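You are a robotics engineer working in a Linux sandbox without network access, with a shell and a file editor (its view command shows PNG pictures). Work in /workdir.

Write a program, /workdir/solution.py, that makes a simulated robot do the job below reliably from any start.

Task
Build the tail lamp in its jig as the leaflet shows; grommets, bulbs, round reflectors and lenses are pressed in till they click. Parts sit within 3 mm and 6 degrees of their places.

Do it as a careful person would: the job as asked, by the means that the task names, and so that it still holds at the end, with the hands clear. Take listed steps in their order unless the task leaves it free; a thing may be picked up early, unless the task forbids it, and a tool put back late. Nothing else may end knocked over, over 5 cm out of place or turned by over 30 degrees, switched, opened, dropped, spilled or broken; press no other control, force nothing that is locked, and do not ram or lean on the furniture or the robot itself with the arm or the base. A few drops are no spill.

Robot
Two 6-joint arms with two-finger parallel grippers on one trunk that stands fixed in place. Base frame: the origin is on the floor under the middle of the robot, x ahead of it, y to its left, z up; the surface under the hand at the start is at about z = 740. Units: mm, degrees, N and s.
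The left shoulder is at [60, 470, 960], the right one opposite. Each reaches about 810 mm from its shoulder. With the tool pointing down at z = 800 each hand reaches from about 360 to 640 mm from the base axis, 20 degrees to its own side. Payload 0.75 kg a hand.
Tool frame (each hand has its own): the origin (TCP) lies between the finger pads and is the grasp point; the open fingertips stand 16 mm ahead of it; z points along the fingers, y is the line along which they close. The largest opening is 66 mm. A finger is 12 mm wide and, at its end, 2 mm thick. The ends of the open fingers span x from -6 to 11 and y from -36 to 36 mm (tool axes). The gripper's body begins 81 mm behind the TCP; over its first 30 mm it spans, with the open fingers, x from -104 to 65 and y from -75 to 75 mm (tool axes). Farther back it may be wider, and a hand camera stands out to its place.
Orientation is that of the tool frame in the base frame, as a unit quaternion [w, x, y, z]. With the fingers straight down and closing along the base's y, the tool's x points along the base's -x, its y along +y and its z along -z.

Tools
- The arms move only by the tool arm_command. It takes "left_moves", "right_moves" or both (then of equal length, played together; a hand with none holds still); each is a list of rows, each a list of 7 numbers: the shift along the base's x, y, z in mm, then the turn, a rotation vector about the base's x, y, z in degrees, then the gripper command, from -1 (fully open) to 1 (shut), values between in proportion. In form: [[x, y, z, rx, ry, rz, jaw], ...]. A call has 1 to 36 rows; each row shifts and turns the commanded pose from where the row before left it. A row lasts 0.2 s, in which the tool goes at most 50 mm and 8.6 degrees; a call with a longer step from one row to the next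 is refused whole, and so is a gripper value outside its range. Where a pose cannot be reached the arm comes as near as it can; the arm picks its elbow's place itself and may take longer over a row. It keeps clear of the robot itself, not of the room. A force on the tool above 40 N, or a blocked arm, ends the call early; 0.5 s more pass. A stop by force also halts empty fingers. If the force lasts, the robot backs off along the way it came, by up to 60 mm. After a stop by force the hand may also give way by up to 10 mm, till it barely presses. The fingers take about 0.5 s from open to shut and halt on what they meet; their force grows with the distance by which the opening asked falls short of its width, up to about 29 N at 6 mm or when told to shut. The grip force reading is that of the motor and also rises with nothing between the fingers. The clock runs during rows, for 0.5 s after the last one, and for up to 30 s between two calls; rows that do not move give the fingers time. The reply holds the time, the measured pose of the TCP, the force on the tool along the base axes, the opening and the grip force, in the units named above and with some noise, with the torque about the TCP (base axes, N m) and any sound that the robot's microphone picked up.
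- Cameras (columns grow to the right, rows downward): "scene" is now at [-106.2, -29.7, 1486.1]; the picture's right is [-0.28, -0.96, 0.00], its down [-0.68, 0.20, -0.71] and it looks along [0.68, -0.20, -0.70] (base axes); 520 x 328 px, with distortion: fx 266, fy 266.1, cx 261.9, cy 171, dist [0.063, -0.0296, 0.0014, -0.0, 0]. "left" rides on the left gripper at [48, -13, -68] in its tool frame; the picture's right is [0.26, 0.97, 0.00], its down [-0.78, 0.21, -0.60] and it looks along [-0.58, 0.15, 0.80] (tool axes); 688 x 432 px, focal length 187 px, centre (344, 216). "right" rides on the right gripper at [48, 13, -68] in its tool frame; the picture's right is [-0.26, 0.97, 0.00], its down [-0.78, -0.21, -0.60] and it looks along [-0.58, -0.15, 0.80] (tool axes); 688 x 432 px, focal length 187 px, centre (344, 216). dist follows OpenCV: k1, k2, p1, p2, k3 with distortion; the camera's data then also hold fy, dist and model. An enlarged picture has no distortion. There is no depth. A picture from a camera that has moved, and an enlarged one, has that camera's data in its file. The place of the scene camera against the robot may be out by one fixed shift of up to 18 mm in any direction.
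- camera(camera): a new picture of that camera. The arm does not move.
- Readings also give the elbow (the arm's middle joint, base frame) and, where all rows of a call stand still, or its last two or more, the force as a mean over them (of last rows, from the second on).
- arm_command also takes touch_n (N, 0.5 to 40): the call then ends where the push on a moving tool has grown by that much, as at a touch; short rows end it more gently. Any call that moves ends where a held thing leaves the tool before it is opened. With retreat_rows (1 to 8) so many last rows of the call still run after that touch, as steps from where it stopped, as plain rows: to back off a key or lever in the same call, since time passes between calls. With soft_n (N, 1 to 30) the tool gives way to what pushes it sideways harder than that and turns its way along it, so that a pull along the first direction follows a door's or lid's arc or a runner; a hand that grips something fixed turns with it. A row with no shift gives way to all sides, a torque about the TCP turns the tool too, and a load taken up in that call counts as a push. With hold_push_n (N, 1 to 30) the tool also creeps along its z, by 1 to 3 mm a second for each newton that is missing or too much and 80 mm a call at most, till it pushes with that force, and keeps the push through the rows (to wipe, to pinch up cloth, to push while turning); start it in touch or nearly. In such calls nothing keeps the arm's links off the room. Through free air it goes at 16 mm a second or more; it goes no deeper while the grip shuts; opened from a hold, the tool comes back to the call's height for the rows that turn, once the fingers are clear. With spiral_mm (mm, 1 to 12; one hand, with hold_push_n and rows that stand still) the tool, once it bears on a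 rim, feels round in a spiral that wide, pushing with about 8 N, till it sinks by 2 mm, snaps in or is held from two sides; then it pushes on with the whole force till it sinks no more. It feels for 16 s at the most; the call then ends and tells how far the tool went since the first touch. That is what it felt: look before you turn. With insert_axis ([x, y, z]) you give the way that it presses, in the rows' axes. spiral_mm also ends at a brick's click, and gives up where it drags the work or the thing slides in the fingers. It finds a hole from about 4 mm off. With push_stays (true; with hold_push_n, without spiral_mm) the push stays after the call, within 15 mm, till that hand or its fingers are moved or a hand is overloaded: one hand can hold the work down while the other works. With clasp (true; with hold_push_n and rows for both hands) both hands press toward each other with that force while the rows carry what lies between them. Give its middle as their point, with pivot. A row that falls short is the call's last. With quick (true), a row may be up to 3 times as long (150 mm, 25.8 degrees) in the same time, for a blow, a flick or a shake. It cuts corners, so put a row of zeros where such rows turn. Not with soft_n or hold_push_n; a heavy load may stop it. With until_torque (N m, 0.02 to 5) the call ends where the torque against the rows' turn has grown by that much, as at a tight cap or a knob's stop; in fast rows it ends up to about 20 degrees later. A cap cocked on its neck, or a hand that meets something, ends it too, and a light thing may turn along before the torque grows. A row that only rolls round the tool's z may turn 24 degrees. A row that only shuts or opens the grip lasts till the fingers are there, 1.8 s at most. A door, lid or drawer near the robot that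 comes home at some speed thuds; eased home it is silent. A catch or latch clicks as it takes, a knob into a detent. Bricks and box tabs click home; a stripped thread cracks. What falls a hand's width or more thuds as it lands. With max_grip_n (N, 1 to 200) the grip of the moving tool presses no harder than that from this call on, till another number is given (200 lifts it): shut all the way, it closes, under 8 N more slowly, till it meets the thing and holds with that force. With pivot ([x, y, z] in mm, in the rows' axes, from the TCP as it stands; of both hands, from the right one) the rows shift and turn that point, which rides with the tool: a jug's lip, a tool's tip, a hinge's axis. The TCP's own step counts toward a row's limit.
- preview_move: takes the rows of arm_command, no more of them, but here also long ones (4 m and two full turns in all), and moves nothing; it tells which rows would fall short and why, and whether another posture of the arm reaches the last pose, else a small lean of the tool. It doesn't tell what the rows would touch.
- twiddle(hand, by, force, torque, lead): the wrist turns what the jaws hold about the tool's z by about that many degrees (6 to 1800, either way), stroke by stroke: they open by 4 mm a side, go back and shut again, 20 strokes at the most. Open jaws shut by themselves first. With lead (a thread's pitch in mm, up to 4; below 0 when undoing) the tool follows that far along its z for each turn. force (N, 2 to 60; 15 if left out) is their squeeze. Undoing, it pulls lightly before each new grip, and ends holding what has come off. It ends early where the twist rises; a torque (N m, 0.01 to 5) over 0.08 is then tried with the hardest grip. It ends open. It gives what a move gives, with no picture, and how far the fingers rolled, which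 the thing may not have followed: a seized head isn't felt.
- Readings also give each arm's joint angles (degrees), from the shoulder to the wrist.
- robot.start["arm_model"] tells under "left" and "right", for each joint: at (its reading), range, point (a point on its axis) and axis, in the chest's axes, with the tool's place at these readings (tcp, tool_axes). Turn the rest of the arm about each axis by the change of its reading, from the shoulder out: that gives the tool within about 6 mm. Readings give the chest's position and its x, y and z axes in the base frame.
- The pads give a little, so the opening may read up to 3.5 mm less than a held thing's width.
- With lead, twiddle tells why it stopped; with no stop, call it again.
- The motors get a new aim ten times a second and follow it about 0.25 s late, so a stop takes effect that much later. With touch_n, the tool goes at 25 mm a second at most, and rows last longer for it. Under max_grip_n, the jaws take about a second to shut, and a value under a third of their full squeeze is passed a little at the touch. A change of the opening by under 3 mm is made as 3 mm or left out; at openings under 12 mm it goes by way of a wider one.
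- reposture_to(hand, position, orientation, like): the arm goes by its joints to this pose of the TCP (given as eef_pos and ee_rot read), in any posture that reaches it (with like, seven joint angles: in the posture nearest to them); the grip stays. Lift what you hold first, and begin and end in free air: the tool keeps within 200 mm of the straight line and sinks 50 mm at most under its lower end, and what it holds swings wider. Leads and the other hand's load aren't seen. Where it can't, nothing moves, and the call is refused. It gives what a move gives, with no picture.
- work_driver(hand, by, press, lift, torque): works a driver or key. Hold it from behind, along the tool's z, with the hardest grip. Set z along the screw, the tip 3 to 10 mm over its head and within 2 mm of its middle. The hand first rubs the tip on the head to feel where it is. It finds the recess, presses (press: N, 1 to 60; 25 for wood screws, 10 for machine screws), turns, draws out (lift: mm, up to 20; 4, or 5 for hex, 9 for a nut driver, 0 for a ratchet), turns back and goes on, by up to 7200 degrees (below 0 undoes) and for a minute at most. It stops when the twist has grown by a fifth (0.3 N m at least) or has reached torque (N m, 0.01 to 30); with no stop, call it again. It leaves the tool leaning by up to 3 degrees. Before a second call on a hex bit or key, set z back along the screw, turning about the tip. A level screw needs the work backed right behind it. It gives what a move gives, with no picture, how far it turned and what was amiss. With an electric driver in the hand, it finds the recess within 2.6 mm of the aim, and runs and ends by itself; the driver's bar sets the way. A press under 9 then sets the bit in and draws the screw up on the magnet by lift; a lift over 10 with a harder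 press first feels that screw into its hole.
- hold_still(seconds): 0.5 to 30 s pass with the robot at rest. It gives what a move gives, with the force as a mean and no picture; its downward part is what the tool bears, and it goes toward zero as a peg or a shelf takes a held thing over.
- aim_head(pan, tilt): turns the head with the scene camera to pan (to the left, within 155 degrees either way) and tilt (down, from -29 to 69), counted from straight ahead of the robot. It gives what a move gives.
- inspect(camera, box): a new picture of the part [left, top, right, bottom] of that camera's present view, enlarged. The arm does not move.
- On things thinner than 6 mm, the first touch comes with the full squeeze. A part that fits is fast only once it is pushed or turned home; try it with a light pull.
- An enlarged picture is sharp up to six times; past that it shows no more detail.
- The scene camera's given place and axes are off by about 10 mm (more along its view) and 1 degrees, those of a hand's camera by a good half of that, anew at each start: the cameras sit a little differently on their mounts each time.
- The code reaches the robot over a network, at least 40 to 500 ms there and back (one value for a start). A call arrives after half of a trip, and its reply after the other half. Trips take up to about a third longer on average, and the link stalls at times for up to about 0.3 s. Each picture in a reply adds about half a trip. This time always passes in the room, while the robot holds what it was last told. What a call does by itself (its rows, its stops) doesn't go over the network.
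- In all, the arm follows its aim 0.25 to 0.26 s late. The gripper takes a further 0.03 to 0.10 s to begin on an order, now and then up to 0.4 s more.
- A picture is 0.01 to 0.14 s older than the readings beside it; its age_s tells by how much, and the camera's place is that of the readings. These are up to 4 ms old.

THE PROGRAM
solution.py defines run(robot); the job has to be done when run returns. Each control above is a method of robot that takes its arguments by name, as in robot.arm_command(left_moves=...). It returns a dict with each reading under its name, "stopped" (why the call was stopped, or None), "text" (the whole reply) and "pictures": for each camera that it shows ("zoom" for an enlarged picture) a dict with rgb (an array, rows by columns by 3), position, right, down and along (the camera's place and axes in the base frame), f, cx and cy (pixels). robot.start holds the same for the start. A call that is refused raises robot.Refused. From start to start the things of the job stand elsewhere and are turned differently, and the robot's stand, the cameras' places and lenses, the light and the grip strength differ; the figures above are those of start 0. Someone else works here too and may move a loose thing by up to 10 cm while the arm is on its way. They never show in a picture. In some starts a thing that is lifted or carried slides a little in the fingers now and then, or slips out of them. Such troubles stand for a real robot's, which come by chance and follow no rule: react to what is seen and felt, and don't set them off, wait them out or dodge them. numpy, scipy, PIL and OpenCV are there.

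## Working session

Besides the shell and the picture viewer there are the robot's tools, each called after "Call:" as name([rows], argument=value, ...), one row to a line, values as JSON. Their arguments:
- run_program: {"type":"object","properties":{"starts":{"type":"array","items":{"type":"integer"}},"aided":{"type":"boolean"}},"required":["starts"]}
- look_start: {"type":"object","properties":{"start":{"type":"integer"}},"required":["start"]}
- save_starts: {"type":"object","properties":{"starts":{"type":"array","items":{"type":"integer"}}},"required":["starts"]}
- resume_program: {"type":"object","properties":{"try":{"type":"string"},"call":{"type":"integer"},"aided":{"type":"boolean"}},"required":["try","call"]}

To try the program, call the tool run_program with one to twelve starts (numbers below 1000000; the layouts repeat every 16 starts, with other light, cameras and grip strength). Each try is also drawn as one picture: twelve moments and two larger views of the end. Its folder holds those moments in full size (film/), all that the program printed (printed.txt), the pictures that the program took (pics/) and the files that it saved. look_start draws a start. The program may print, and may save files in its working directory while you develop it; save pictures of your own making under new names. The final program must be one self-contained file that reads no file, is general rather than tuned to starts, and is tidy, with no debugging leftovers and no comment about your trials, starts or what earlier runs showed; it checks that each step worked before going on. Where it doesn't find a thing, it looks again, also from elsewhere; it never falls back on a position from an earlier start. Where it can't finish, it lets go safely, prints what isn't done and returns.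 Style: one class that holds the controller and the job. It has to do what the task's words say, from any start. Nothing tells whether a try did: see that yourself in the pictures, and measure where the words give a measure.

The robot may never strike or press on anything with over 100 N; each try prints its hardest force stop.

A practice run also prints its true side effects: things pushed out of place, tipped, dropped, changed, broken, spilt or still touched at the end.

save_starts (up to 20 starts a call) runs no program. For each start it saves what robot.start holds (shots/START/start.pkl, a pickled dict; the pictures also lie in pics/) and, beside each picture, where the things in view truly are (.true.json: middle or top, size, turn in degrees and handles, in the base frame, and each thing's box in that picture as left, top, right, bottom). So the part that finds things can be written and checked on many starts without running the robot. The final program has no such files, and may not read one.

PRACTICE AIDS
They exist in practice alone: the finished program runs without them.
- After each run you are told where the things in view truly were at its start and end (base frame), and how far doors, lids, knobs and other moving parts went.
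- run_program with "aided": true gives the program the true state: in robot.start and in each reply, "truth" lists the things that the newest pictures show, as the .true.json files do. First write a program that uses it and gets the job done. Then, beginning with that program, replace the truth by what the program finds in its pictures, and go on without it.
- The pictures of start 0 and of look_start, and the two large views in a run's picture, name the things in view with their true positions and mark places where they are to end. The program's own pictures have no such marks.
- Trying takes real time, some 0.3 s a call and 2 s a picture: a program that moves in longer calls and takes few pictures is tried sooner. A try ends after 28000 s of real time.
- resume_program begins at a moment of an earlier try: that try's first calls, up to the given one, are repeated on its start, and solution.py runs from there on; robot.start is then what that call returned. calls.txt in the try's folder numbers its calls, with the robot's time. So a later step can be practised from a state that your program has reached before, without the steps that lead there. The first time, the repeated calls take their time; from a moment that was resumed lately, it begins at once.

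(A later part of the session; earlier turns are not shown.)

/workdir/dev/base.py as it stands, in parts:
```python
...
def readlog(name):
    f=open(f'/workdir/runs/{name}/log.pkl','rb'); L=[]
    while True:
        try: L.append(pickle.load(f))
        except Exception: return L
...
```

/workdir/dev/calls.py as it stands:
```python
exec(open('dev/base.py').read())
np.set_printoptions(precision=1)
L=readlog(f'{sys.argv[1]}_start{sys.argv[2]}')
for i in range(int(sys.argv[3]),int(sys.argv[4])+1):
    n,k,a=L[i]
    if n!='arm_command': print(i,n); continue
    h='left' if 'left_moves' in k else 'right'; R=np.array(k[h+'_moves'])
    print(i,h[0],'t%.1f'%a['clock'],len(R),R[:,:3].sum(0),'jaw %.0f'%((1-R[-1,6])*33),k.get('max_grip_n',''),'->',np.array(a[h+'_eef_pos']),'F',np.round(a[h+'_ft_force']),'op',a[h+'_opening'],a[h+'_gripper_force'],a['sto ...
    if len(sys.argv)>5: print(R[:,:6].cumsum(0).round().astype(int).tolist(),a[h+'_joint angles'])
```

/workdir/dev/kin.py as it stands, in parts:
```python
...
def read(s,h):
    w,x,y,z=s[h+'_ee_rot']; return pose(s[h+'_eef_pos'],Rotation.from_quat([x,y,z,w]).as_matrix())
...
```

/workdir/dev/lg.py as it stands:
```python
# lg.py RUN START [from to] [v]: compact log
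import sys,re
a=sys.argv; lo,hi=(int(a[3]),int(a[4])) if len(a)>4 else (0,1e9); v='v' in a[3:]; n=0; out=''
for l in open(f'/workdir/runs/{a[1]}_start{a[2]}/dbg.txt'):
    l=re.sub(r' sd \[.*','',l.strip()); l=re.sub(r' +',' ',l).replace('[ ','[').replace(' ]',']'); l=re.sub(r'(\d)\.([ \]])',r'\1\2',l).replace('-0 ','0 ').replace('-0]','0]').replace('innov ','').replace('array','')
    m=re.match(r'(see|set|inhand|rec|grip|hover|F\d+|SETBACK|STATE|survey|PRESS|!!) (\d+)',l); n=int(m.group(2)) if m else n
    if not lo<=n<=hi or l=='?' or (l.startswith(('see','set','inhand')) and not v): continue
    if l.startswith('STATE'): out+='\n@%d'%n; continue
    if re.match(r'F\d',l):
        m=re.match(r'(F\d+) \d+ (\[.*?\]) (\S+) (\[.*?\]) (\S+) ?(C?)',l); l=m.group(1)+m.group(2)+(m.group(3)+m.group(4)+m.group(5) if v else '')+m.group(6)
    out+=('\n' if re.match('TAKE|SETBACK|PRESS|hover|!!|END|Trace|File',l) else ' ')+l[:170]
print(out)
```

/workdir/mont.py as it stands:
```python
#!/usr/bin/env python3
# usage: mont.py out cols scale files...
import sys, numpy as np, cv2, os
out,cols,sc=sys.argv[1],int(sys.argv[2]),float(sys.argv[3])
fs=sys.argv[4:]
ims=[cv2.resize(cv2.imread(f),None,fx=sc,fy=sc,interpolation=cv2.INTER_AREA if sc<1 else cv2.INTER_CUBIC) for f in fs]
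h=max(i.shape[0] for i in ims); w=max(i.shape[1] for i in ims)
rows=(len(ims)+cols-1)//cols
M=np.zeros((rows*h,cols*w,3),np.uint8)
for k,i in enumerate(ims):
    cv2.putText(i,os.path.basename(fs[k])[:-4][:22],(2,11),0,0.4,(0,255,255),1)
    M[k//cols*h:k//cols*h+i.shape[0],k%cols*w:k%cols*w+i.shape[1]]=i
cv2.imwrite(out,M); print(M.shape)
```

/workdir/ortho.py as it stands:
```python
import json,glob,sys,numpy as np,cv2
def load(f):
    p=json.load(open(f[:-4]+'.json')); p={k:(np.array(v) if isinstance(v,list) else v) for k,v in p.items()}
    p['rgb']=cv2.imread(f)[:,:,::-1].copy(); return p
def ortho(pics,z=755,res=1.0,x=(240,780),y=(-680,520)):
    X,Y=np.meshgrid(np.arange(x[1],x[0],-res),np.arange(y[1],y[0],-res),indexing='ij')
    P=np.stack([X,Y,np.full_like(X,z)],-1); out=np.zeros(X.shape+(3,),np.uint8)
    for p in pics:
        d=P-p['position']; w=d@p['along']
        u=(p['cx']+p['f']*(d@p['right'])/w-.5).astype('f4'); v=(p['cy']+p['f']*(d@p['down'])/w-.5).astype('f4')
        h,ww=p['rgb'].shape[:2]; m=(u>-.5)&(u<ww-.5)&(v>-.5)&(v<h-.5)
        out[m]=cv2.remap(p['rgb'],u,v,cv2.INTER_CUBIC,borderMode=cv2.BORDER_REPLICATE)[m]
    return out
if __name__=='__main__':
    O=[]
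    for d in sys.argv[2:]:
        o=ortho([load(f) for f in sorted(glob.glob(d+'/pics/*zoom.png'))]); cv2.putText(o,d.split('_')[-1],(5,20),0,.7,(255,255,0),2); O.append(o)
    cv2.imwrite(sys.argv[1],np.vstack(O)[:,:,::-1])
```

```bash
cd /workdir; python3 dev/lg.py 023 2 | sed -E 's/\[-?[0-9.]+ -?[0-9.]+ (-?[0-9.]+)\]( F|C| DONE|$)/:\1\2/g' | cut -c1-260
```

```text
 survey 11 missing [] grip 41 51.8 33.2 F16:756.4 F16:757
@47 EXAM housing [589 199 763] lean 0 cost 0.9 left e[2.3 -0.6 0] yaw 94/94 tilt 0/0
TAKE housing left cost 0.8 gtilt 23 slant 22 seat [0 0] stop None grip 56 55.4 32.8
!! 58 stopped in row 1 (left hand): the held thing left the tool; the commanded pose is now the measured one None
SETBACK 58 the left arm was stopped: stopped in row 1 (left hand): the held thing left the tool; the commanded pose is now the measured one survey 70 missing []
@70 EXAM housing [592 201 763] lean 0 cost 0.9 left e[2.9 -1.4 0] yaw 94/94 tilt 0/0
TAKE housing left cost 0.9 gtilt 23 slant 22 seat [0 0] stop None
SETBACK 81 the fingers did not get round the housing survey 91 missing []
@91 EXAM housing [589 202 764] lean 0 cost 0.8 left e[0.4 -0.2 0.1] yaw 94/94 tilt 0/0
TAKE housing left cost 0.8 gtilt 23 slant 22 seat [0 0] stop None
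SETBACK 102 the fingers did not get round the housing survey 112 missing []
@112 EXAM housing [589 202 764] lean 0 cost 0.8 left e[0.7 -0.3 0] yaw 94/94 tilt 0/0
TAKE housing left cost 0.8 gtilt 23 slant 22 seat [0 0] stop None grip 123 55.4 32.9
hover 132 :12.7 F3:7 F5:7 F8:6.6 F10:6.6
SETBACK 143 the housing is not home survey 153 missing []
@153 EXAM housing [397 -65 779] lean 1 cost 0.0 right e[1.2 -0.7 0.1] yaw 178/178 tilt 1/1
TAKE housing right cost 0.0 gtilt 7 slant 7 seat [0 0] stop None grip 161 55.4 33.3
hover 170 :13 F3:4.7 F5:1.2 F8:1 F10:1.1 DONE housing tries 1 t=360 [-0.6 -0.1 0.1] e[1.8 -1.1 -0.1] yaw 176/177 tilt 0/0
@181 EXAM grommet [398 -377 757] lean 1 cost -0.1 right rec 183 grommet sc 0.71 m 1.08 lean 0 moved :-0.2
TAKE grommet right cost -0.1 gtilt 7 slant 7 seat [0 48] stop None grip 190 18.2 14.4
hover 199 :11.3 F3:5.6 F5:4.6 F8:4.3
PRESS 208 [0 0.2 1.4] 0.5 F4:784.1 F10:784 F16:783.9 F22:783.2C DONE grommet tries 1 C t=422 [0 0 0] ?
@217 EXAM grommet [592 -330 759] lean 2 cost -0.1 right rec 219 grommet sc 0.32 m 0.46 lean 3 moved [3.5 -9.1 -1.5] rec 221 grommet sc 0.25 m 0.33 lean 1 moved :-1.7
SETBACK 221 the grommet is not where it was seen survey 231 missing ['grommet']
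@231 EXAM grommet [304 -427 757] lean 0 cost 0.0 right rec 233 grommet sc 0.73 m 0.97 lean 0 moved :0.5
TAKE grommet right cost 0.0 gtilt -7 slant 8 seat [-92 48] stop None grip 240 17.8 14.8
hover 247 :10.6 F3:5.6 F5:2 F8:0.8
PRESS 256 [-0.1 0.3 1.3] 0.3 F4:783.7 F10:783.3 F16:782.7 F22:782.3C DONE grommet tries 1 C t=513 [0 0 0] ?
@264 survey 273 missing ['grommet'] rec 279 grommet sc 0.35 m 0.46 lean 1 moved [1.4 -7.1 -1.7] rec 279 grommet sc 0.33 m 0.43 lean 1 moved [0.9 -7.2 -1.6] rec 279 grommet sc 0.30 m 0.12 lean 1 moved [-114.2 175.8 -0.9] EXAM grommet [595 -337 756] lean 1 cost 
TAKE grommet right cost 0.1 gtilt 23 slant 18 seat [92 48] stop None grip 290 18.5 13.6
hover 300 :9 F3:5.9 F5:5.8 F8:5.9
hover 307 :8.4 F3:5.9 F5:5.5 F8:5.4
hover 317 :11.5 F3:6.8 F5:6.7 F8:6.4
hover 323 :9.5 F3:7.7 F5:7.5 F8:7.3
hover 332 :10.9 F3:6.1 F5:6 F8:6.1
hover 338 :9 F3:9.4 F5:9.4 F8:9.3
hover 347 :10.2 F3:7.4 F5:7.4 F8:7.5
hover 352 :9.2 F3:6.6 F5:6.2 F8:6.2
hover 361 :10.5 F3:8.9 F5:8.6 F8:8.7
hover 365 :10.9 F3:6.5 F5:6.3 F8:6.3
hover 374 :10.5 F3:7.5 F5:7.6 F8:7.7
hover 381 :8.8 F3:8.2 F5:7.8 F8:7.9
SETBACK 384 the grommet does not go in F2[466.4 -217.8 751.2] survey 402 missing []
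@402 EXAM grommet [465 -216 748] lean 1 cost -0.1 right rec 404 grommet sc 0.76 m 1.16 lean 0 moved :0.2
TAKE grommet right cost -0.1 gtilt 15 slant 15 seat [92 48] stop None grip 410 18.2 15.9
hover 419 :11.4 F3:3.6 F5:2.3 F8:2.3
PRESS 428 [0 0.1 0.9] 0.3 F4:784.8 F10:784.8 F16:784.8 F22:784C DONE grommet tries 1 C t=792 [0 0 0] ?
@436 EXAM collar [428 -435 760] lean 1 cost -0.0 right rec 438 collar sc 0.59 m 0.87 lean 0 moved [-0.7 0.7 0.8] e[4.2 -0.7 -0.1] tilt 0/0
TAKE collar right cost -0.0 gtilt 7 slant 7 seat [0 48] stop None grip 447 11.6 32.6
hover 456 :17.3 F3:14.5 F5:12.8 F8:7.9 F10:0.9 F14:0.4
PRESS 467 [0.6 1 1.8] 5.1 F4:792.7 F8:792.6 F12:792.6 F14:792.6 DONE collar tries 1 t=860 [0.1 0.4 0.7] e[1.6 -1.6 0.5] tilt 1/0
@477 EXAM collar [384 -449 761] lean 1 cost -0.0 right rec 479 collar sc 0.61 m 0.87 lean 1 moved [0.3 1.1 0.2] e[4.4 -0.5 -0.1] tilt 1/0
TAKE collar right cost -0.0 gtilt 7 slant 7 seat [-92 48] stop None grip 487 11.6 33.5
hover 495 :16 F3:9.8 F5:6.8 F8:1 F10:0.9 F14:0.9 DONE collar tries 1 t=914 [0.2 0.3 0.2] e[2.2 -0.8 -0.3] tilt 1/0
@506 EXAM collar [390 -560 759] lean 2 cost -0.0 right rec 509 collar sc 0.62 m 0.87 lean 1 moved [-1.9 2.5 2.4] e[4 -1.7 -0.9] tilt 1/0
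TAKE collar right cost 0.0 gtilt 23 slant 22 seat [92 48] stop None grip 515 11.6 33.1
hover 525 :15.6 F3:10.4 F5:8 F8:2.7 F10:2.4 F14:2.3 DONE collar tries 1 t=968 [-0.1 0.1 -0.1] e[2.4 -0.1 0] tilt 1/0
@536 EXAM bowl [529 -407 763] lean 0 cost -0.1 right rec 538 bowl sc 0.62 m 0.76 lean 0 moved [0.3 -0.9 -0.6] e[3.2 -0.9 0] tilt 0/0
TAKE bowl right cost -0.1 gtilt 7 slant 7 seat [-92 0] stop None grip 543 40.6 32.7
hover 553 :10.5 F3:2.2 F5:1.3 F8:1.3 F10:1.3 DONE bowl tries 1 t=1026 [0.2 0.1 0.7] e[2.3 -1.6 0.1] tilt 0/0
@563 EXAM bowl [516 -535 763] lean 0 cost -0.1 right rec 565 bowl sc 0.77 m 1.00 lean 0 moved [0.2 0.1 -0.6] e[4.2 0.2 0.1] tilt 0/0
TAKE bowl right cost -0.1 gtilt 15 slant 15 seat [92 0] stop None grip 570 40.3 32.5
hover 578 :11.4 F3:4.6 F5:1.6 F8:1.3 F10:1.3 DONE bowl tries 1 t=1078 [0.2 -0.3 0.4] e[1.9 -0.4 0.3] tilt 0/0
@588 EXAM bowl [333 -283 764] lean 0 cost -0.0 right rec 590 bowl sc 0.71 m 0.87 lean 0 moved [2.5 -1.1 -1.9] e[4.6 -1.6 -0.2] tilt 0/0
TAKE bowl right cost -0.0 gtilt 7 slant 7 seat [27 0] stop None grip 596 40.6 32.7
hover 603 :11 F3:5.9 F5:1.3 F8:1.3 F10:1.1 DONE bowl tries 1 t=1121 [-0.2 -0.2 0.1] e[2.1 -1.5 -0.2] tilt 1/0
@613 EXAM bowl [632 -510 753] lean 1 cost -0.0 right rec 615 bowl sc 0.75 m 0.98 lean 0 moved [0.5 -0.9 -0.2] e[4.1 -0.8 0.1] tilt 0/0
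TAKE bowl right cost -0.0 gtilt 7 slant 8 seat [-27 0] stop None grip 620 40.9 33.0
hover 630 :10.9 F3:9.4 F5:9.4 F8:2.4 F10:1.4 DONE bowl tries 1 t=1168 [-0.3 -0.1 0.9] e[1.9 -1.1 0.4] tilt 0/0
@640 EXAM white bulb [514 -473 771] lean 1 cost -0.1 right rec 642 white bulb sc 0.63 m 0.53 lean 0 moved [1.4 -2.4 -0.6] e[3.8 -1.7 0] yaw 30/50 tilt 0/0
TAKE white bulb right cost -0.1 gtilt 15 slant 15 seat [27 0] stop None grip 651 18.2 33.2
hover 661 :12.2 F3:11.3 F5:11.3 F8:11.2
hover 665 :13.5 F3:11.1 F5:11.2 F8:11.2
hover 671 :15.1 F3:11.7 F5:12 F8:11.9
hover 677 :12.3 F3:11.8 F5:11.8 F8:11.8
hover 684 :13 F3:11.8 F5:11.9 F8:11.8
hover 688 :13.9 F3:11.6 F5:11.6 F8:11.6
hover 694 :13.9 F3:12 F5:11.2 F8:10.9
hover 701 :16.2 F3:11.7 F5:11.7 F8:11.7
hover 710 :13.4 F3:11.9 F5:11.9 F8:11.9
hover 714 :15.6 F3:11.7 F5:11.8 F8:11.8
hover 720 :14.8 F3:10.6 F5:10.6 F8:10.6
hover 724 :13.3 F3:11.5 F5:11.5 F8:11.5
SETBACK 727 the white bulb does not go in F2[516.3 -474.4 778.8] survey 745 missing []
@745 EXAM white bulb [517 -475 771] lean 9 cost -0.1 right rec 747 white bulb sc 0.63 m 0.56 lean 0 moved [0.4 -1.3 -1] e[4.2 -1.3 0.1] yaw 30/41 tilt 0/0
TAKE white bulb right cost -0.1 gtilt 15 slant 15 seat [27 0] stop None grip 752 18.5 33.2
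hover 760 :14.1 F3:9.6 F5:9.7 F8:9.6
hover 766 :14.5 F3:9.7 F5:9.7 F8:9.6
hover 773 :15 F3:9.3 F5:9.1 F8:9
hover 780 :13.8 F3:11.1 F5:11.1 F8:10.8
hover 786 :13.5 F3:9.1 F5:8.8 F8:8.7 F10:8.8 F14:8.9 F18:8.8 F22:8.6 F26:1.2
PRESS 800 [0.1 -0.1 0.7] 0.2 F4:822.6 F10:822.2 F16:821.3C DONE white bulb tries 5 C t=1444 [0 0 0] e[2.9 -1.1 -0.3] yaw 177/176 tilt 0/0
@808 EXAM white bulb [455 -357 769] lean 1 cost -0.1 right rec 810 white bulb sc 0.63 m 0.56 lean 1 moved [-0.3 -0.3 1] e[3.9 -1.1 0] yaw 91/90 tilt 1/0
TAKE white bulb right cost -0.1 gtilt 15 slant 14 seat [-27 0] stop None grip 815 18.5 32.8
hover 824 :13.4 F3:8.3 F5:3.7 F8:1.9 F10:1.7 F14:0.6C DONE white bulb tries 1 C t=1499 [0 0 0] e[2.9 -0.7 -0.5] yaw 176/176 tilt 0/0
@832 EXAM amber bulb [508 -606 762] lean 1 cost -0.0 right rec 834 amber bulb sc 0.62 m 0.65 lean 1 moved [0.5 0 -0.8] e[4.1 0.5 -0.3] yaw 109/105 tilt 1/0
TAKE amber bulb right cost -0.1 gtilt 15 slant 14 seat [92 0] stop None grip 839 18.2 33.5
hover 848 :13.9 F3:9.4 F5:8.5 F8:8 F10:2.3 F14:1.3 F18:0.8C DONE amber bulb tries 1 C t=1546 [0 0 0] e[2.6 0 -0.1] yaw 177/176 tilt 0/0
@857 EXAM amber bulb [364 -517 772] lean 6 cost -0.0 right rec 859 amber bulb sc 0.63 m 0.18 lean 1 moved [1.3 -2.8 -1.4] rec 861 amber bulb sc 0.57 m 0.74 lean 1 moved [-0.3 -2.5 -1.4] e[4.1 -1.8 -0.2] yaw 139/135 tilt 1/0
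TAKE amber bulb right cost -0.1 gtilt 15 slant 14 seat [-92 0] stop None grip 867 18.2 32.2
hover 875 :13.7 F3:8.6 F5:7.9 F8:4.9 F10:0.8 F14:-0.3C DONE amber bulb tries 1 C t=1603 [0 0 0] e[2 -0.6 -0.7] yaw 176/175 tilt 0/0
@883 EXAM reflector [324 329 750] lean 1 cost 0.9 left rec 886 reflector sc 0.82 m 1.06 lean 0 moved :-1.3
TAKE reflector left cost 0.9 gtilt 23 slant 22 seat [-30 -58] stop None grip 893 36.6 33.2
hover 900 :11.8 F3:4.3 F5:2.6 F8:2.5 F10:2.5 F14:2.3 F18:1.7C DONE reflector tries 1 C t=1650 [0 0 0] ?
@909 EXAM reflector [324 206 758] lean 26 cost 2.8 left rec 911 reflector sc 0.82 m 0.85 lean 26 moved :0.5
TAKE reflector left cost 2.8 gtilt 38 slant 12 seat [30 -58] stop None grip 917 36.6 33.3
hover 926 :10.1 F3:6.8 F5:3.5 F8:2.5 F10:2.2 F14:1.8 F18:0.3C DONE reflector tries 1 C t=1699 [0 0 0] ?
@935 EXAM red lens [396 245 767] lean 11 cost 1.2 left e[-0.2 -1 -1.4] yaw 93/93 tilt 9/0
TAKE red lens left cost 1.1 gtilt 23 slant 24 seat [0 0] stop None grip 945 57.4 33.1
hover 954 :10.7 F3:4.3 F5:2.2 F8:2 F10:0.5 F14:0 F18:0 F22:-0.1 F26:-0.4
PRESS 968 [0.1 0.1 -1.2] 0.7 F4:830.6 F10:830.6 F16:830.3 F22:829.4C DONE red lens tries 1 C t=1768 [0 0 0] e[1.6 -0.5 -0.4] yaw 177/177 tilt 0/0
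@978 EXAM amber lens [335 88 762] lean 3 cost 0.1 left e[1.2 -1.6 -3.4] yaw 90/90 tilt 3/0
TAKE amber lens left cost 0.1 gtilt 7 slant 10 seat [-92 0] stop None grip 986 54.8 33.4
hover 994 :11 F3:3 F5:-0.3 F8:-2.1 F10:-2.1 F14:-2.1 F18:-2.2 F22:-2.4 F26:-2.4
PRESS 1008 [0.2 0 -1.9] 0.2 F4:826.5 F10:826.5 F16:826.4 F22:826.4 F26:826.3 F30:826.2 F34:826.1
PRESS 1021 [0.1 0.2 -2.1] 0.5 F4:826.4 F10:826.2 F16:826.3 F22:826.1 F26:826.1 F30:826 F34:825.9 DONE amber lens tries 1 t=1854 [0 0 0] e[2 -0.4 -0.5] yaw 177/177 tilt 0/0
@1033 EXAM amber lens [423 90 759] lean 8 cost 4.6 left e[2.8 3.8 -5] yaw 93/90 tilt 4/0
TAKE amber lens right cost 3.8 gtilt 38 slant 41 seat [92 0] stop None grip 1044 54.8 32.7
hover 1052 :10 F3:8.1 F5:8.4 F8:7
hover 1057 :8.9 F3:4.8 F5:3 F8:1.4 F10:1.4 F14:1.2 F18:0.9 F22:0.6 F26:-0.7
PRESS 1071 [0.7 -0.1 -1.6] 0.4 F4:830.7 F10:830.7 F16:830.7 F22:830.9 F26:830.7 F30:830.8
!! 1082 stopped in row 3 (right hand): the force on the tool passed its limit at 44 N (the readings are from after the stop); the commanded pose is now the measured one N F34:831.6
PRESS 1085 [0.2 -0.2 -1.8] 0.1 F4:832.2 F10:831.6 F16:831.6 F22:831.6 F26:831.6 F30:831.4 F34:831.3 DONE amber lens tries 2 t=1967 [0 0 0] e[2.9 0.7 -0.3] yaw 177/177 tilt 0/0
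@1101
END cpu 251 rss 302
```

```bash
cd /workdir && for s in 2 6 7 8 14; do echo $s $(ls runs/023_start$s/pics/*.png | wc -l) $(stat -c %y runs/023_start$s/o/0011_survey.jpg runs/023_start$s/dbg.txt runs/023_start$s/film.png | cut -c12-19); done; for f in $(ls runs/023_start2/st | sort -n); do echo -n "$f $(stat -c %y runs/023_start2/st/$f | cut -c12-19)  "; done; echo; python3 - <<'E'
exec(open('dev/base.py').read())
L=readlog('023_start2')
print([(i,n,a['heard']) for i,(n,k,a) in enumerate(L) if 'heard' in a], [(i) for i,(n,k,a) in enumerate(L) if 'snap' in a['text']])
E
cd runs/023_start2/o; ls 093* 094* 097* 098* 103* | tr '\n' ' '
```

```text
2 255 02:53:48 03:59:44 00:00:00
6 186 02:53:57 03:10:54 00:00:00
7 510 02:54:09 03:33:13 00:00:00
8 306 02:54:01 04:05:13 00:00:00
14 119 02:54:03 03:00:47 00:00:00
47.pkl 02:55:51  70.pkl 02:56:47  91.pkl 02:57:34  112.pkl 02:58:18  153.pkl 03:00:05  181.pkl 03:01:16  217.pkl 03:02:52  231.pkl 03:03:31  264.pkl 03:05:26  402.pkl 03:12:38  436.pkl 03:14:17  477.pkl 03:16:15  506.pkl 03:17:40  536.pkl 03:19:10  563.pkl 03:20:41  588.pkl 03:22:08  613.pkl 03:23:32  640.pkl 03:25:04  745.pkl 03:31:22  808.pkl 03:37:13  832.pkl 03:40:13  857.pkl 03:42:35  883.pkl 03:45:23  909.pkl 03:47:49  935.pkl 03:49:56  978.pkl 03:52:42  1033.pkl 03:55:52  1101.pkl 03:59:43  
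[(215, 'arm_command', 'snap'), (262, 'arm_command', 'snap'), (434, 'arm_command', 'snap'), (806, 'arm_command', 'snap'), (829, 'arm_command', 'snap'), (854, 'arm_command', 'snap'), (880, 'arm_command', 'snap'), (906, 'arm_command', 'snap'), (932, 'arm_command', 'snap'), (976, 'arm_command', 'snap')] [215, 262, 434, 806, 829, 854, 880, 906, 932, 976]
0937_jig.jpg 0937_lenstray.jpg 0937_redlens.jpg 0937_redlensW.jpg 0939_redlens.jpg 0939_redlensW.jpg 0948_housing.jpg 0948_housingW.jpg 0948_redlens.jpg 0948_redlensW.jpg 0980_amberlens.jpg 0980_amberlensW.jpg 0980_housing.jpg 0980_jig.jpg 0982_amberlens.jpg 0982_amberlensW.jpg 0989_amberlens.jpg 0989_amberlensW.jpg 0989_housing.jpg 0989_housingW.jpg 1033_amberlens.jpg 1033_amberlensW.jpg 1033_housing.jpg 1035_amberlens.jpg 1035_amberlensW.jpg 1035_lenstray.jpg 1038_amberlens.jpg 1038_amberlensW.jpg ls: cannot access '097*': No such file or directory
```

```bash
cd /workdir; cd runs/023_start2/o; /workdir/mont.py /workdir/v/a.png 3 0.9 0937_redlensW.jpg 0980_amberlensW.jpg 1035_amberlensW.jpg 0989_amberlens.jpg 1008_amberlens.jpg 1008_housing.jpg; cp ../pics/$(ls ../pics | grep png | sort -n | tail -1) /workdir/v/b.png; cp 0745_survey.jpg /workdir/v/c.jpg
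```

```text
(778, 1857, 3)
```

View /workdir/v/a.png

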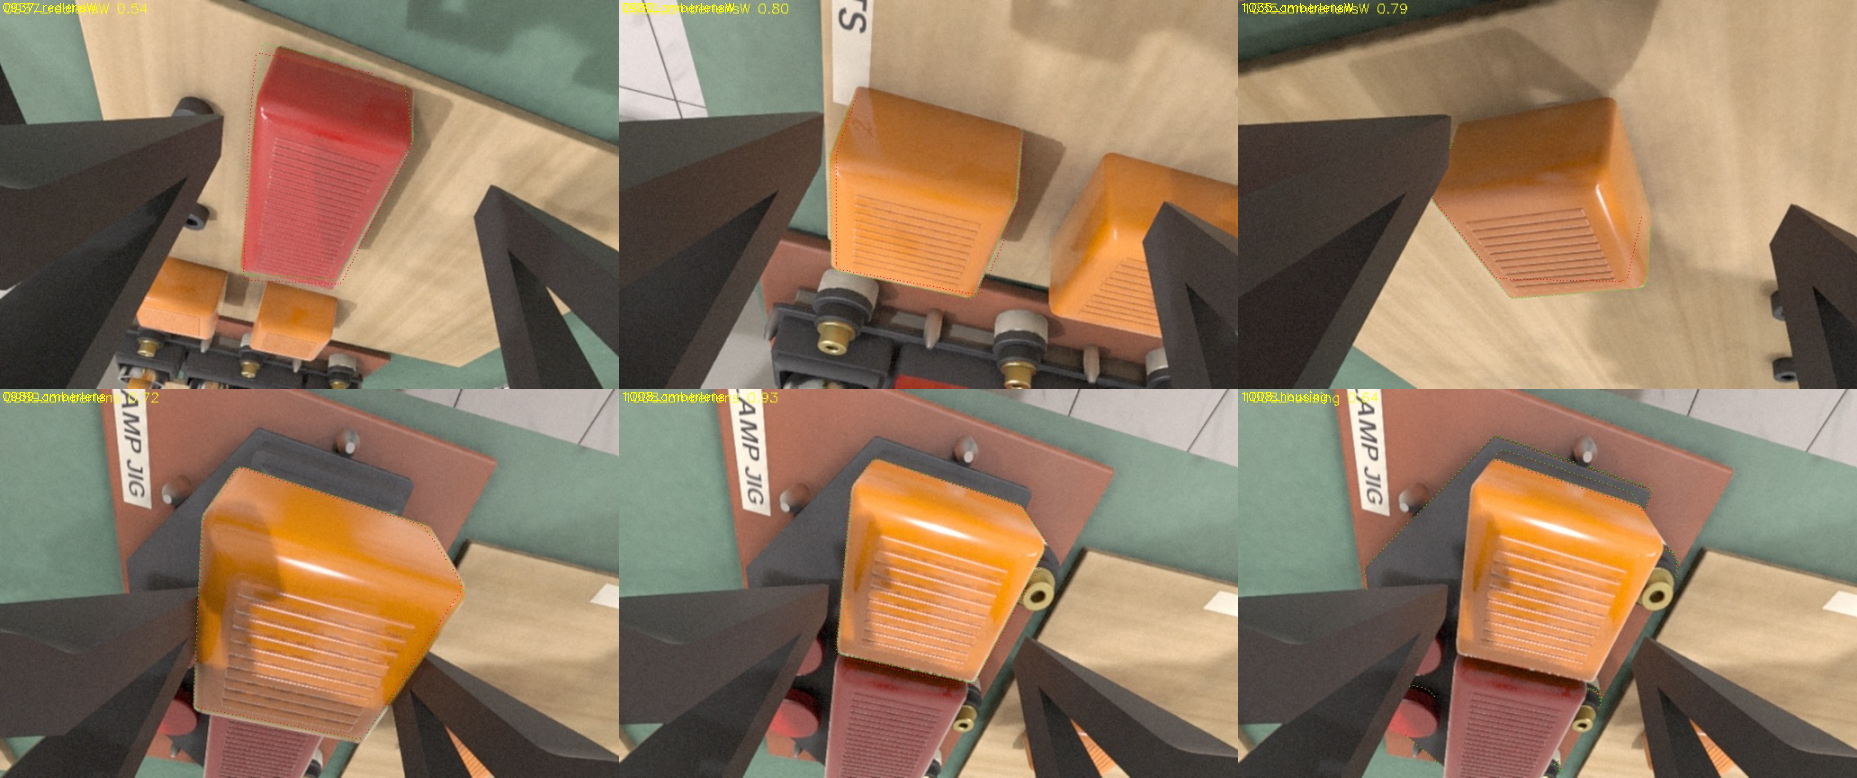

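View /workdir/v/c.jpg

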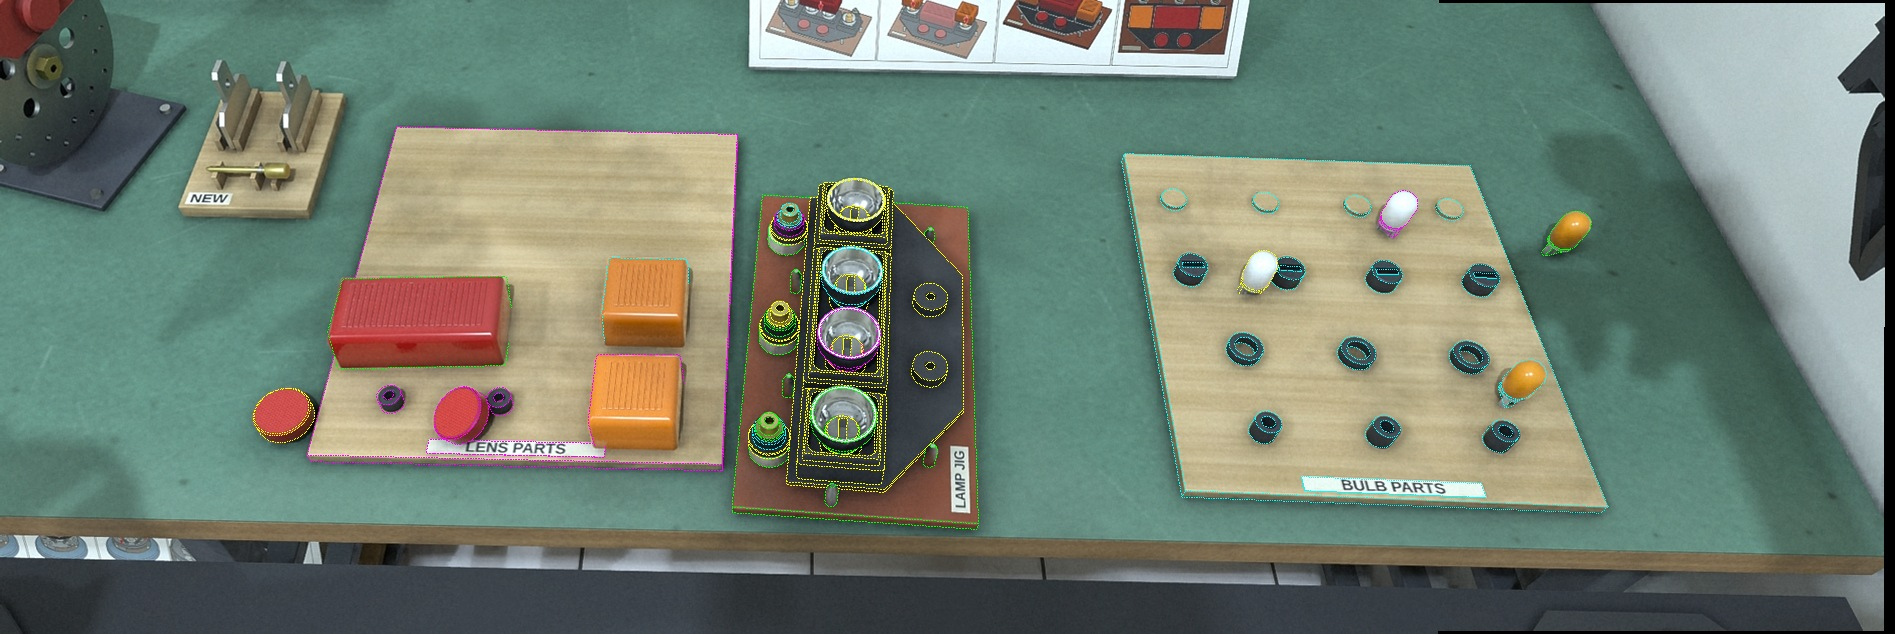

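```bash
cd /workdir; grep -n -i -A22 'amber lens' runs/019_start10/dbg.txt | grep -v 'see ' | tail -28 | cut -c1-170; cat dev/x4.py dev/x3.py | head -50; python3 dev/calls.py 023 2 994 1008; tail -3 runs/023_start2/calls.txt
```

```text
91-   low 314 off [-0.5  0.7 13.4] ang 0.3 F [ 1. -1.  2.] op 54.7 
92-STATE 314 t=503
93-   hover 317 off [-0.5 -0.2 11.1] ang 0.2 F [-3.  8.  0.] op 54.7 
94-   p3 318 off [-0.6  0.9  1.5] ang 0.3 F [ 3. -3.  2.] op 54.7 
95-   p5 319 off [-0.2  0.4  0.7] ang 0.7 F [-3.  8.  6.] op 54.7 
96-   F8 320 off [-0.2  0.4  0.4] ang 0.7 F [ 0.  0. 14.] op 54.7 
97-   F12 321 off [-0.4  0.4  0.2] ang 1.0 F [ 0.  4. 16.] op 54.7 
98-   F16 322 off [-0.7  0.4  0.1] ang 1.9 F [ 2.  2. 20.] op 54.7 
99-   !! 323 None ['heard: snap']
100-   F20 323 off [-1.4  0.  -1.6] ang 2.5 F [ 5.  0. 22.] op 55.1 C
103-   seen 325 off [ 0.3  0.5 -1.4] ang 1.0 F [ 2. -1. -0.] op 55.1 C
106-   end 329 off [-0.2  0.1 -0.4] ang 0.6 F [ 0. -1. -2.] op 61.9 C
107:amber lens est-true [ 1.9  2.9 -1.8] yaw -0.1/180.0 tilt 0.3/0
108-STATE 329 t=521
109-PLAN red lens 1.088181427252768 left False
112-red lens est-true [ 1.3  2.5 -1.2] yaw 91.9/-89.0 tilt 1.3/0
113-PLAN 1.0796581186784544 left False
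115-  took 339 pinch [410.4 323.4 772.2] F [-0.4, 0.6, -0.2] open 55.1 32.2
120-   low 345 off [-0.8 -0.3 12.9] ang 0.2 F [ 2. -4. -0.] op 55.1 
121-STATE 345 t=550
122-   hover 348 off [-1.2  0.6  5.1] ang 0.3 F [  6. -11.  -2.] op 55.1 
123-   p3 349 off [-0.6  0.6  2.6] ang 0.7 F [0. 1. 2.] op 55.1 
124-   p5 350 off [-0.3  0.3  1.5] ang 1.6 F [0. 0. 9.] op 55.1 
125-   F8 351 off [-0.2  0.4  1.6] ang 2.1 F [ 6. -6.  7.] op 55.1 
126-   F12 352 off [-0.9  0.2  1.5] ang 3.3 F [-1.  9. 15.] op 55.1 
127-   F16 353 off [-1.8  0.7  0.6] ang 4.6 F [10. -6. 12.] op 55.1 
128-   !! 354 None ['heard: snap']
129-   F20 354 off [-1.7  0.2 -0.5] ang 5.3 F [ 4.  7. 22.] op 55.1 C
def main(r):
    b=Dev.load(r,'018_start10',208); arm=b.arms['right']
    for k in (11,15,18,17):
        s=b.seats[k]; p=nxt(b,s); ins(b,p.arm,s)
def ins(b,arm,seat,mode='pos'):
    part,how=arm.held,HANDLING[seat.name]
    like=b.release_pose(arm,b.world(seat))
    over=lambda h: shift(z=h)@b.world(seat)@like@inv(part.T)
    z=lambda: b.offset(part,seat)[0][2]
    def rep(t):
        d,a=b.offset(part,seat); say('  ',t,b.robot.n,'off',np.round(d,1),'ang %.1f'%a,'F',np.array(b.reply[arm.hand+'_ft_force']).round(),'op',b.opening(arm),'C'*b.clicked)
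    b.clicked=False
    b.travel(arm,over(how.entry+25)); b.sight(arm,seat)
    b.settle(arm,over(how.entry+6),1.5,point=part.T[:3,3]); b.sight(arm,seat); rep('low'); b.save()
    for k in range(6):
        b.settle(arm,over(how.entry+3),1,point=part.T[:3,3],tries=3); rep('hover')
        b.push(arm,over(how.entry-1),3); rep('p3')
        for j in range(2):
            b.push(arm,over(z()),5); rep('p5')
            if z()<how.entry-3: break
        if z()<how.entry-3: break
    for F in (8,12,16,20,24,28):
        if F>how.push+4 or b.clicked: break
        b.push(arm,over(z()),F); rep('F%d'%F)
    b.ease(arm); b.sight(arm,seat); rep('seen')
    b.let_go(arm,seat.parent); part.seat=seat; seat.part=part
    v=b.look(arm,b.middle(part),part.model.radius+30); b.observe(v,seat.parent); b.observe(v,part); rep('end'); say(b.err(part)); b.save()
def nxt(b,seat):
    p=min((b.plan(x,seat) for x in b.known() if x.name==seat.name and not x.seat),key=lambda p:p.cost); say('PLAN',seat.name,p.cost,p.arm.hand,p.stop is not None)
    T=b.world(p.part)@p.grasp; b.examine(p.arm,p.part,bearing(T[:,1])-90); say(b.err(p.part)); p=b.plan(p.part,seat); say('PLAN',p.cost,p.arm.hand,p.stop is not None)
    b.take(p.arm,p.part,p.grasp); b.state(p.arm,'took'); b.lift(p.arm); return p
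994 l t1795.7 2 [-4.6 -5.6  2.9] jaw 0  -> [306.6 -48.2 829.6] F [-3.  6. -1.] op 54.8 33.3  
995 l t1797.3 4 [ -1.3   6.  -16.2] jaw 0  -> [306.3 -46.8 821.6] F [ 1. -2.  3.] op 54.8 32.9  
996 l t1799.0 4 [-0.8 -3.6 -1.5] jaw 0  -> [307.  -47.4 818.3] F [-1.  5.  2.] op 54.8 33.1  
997 l t1800.6 4 [ -3.5   5.7 -13. ] jaw 0  -> [306.8 -47.4 816.5] F [ 3. -4. 11.] op 54.8 33.2  
998 l t1802.2 4 [-0.4 -0.6 -3.3] jaw 0  -> [306.8 -47.4 816.5] F [-0.  2. 12.] op 54.8 33.0  
999 l t1803.8 4 [-1.7  0.7 -4. ] jaw 0  -> [306.9 -47.5 816.5] F [-1.  6. 14.] op 54.8 33.0  
1000 l t1805.5 4 [-3.7  5.2 -8.4] jaw 0  -> [306.9 -47.4 816.4] F [ 2.  1. 18.] op 54.8 33.0  
1001 l t1807.2 4 [-2.2  1.8 -7.9] jaw 0  -> [307.  -47.4 816.2] F [ 5. -5. 24.] op 54.8 33.3  
1002 l t1808.8 4 [-1.6  0.4 -3.6] jaw 0  -> [307.  -47.3 816.2] F [ 1.  2. 25.] op 54.8 33.5  
1003 l t1810.3 3 [ 18.3 -13.5  47.3] jaw 0  -> [307.1 -47.7 816.4] F [ 3. -5.  2.] op 54.8 32.9  
1004 inspect
1005 l t1812.8 2 [ 0.4 -0.2 -0.7] jaw 0  -> [307.1 -47.7 816.4] F [ 1. -2.  1.] op 54.8 32.7  
1006 l t1814.4 3 [0. 0. 0.] jaw 62 200 -> [307.3 -47.1 816.6] F [-1.  3. -0.] op 61.7 0.0  
1007 l t1815.9 3 [ 0.1 -1.4 40.4] jaw 62  -> [306.3 -46.9 843.1] F [ 0. -1. -3.] op 61.7 0.1  
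1008 inspect
1100 1967.2 s inspect
1101 1972.3 s arm_command
1102 1972.6 s inspect
```

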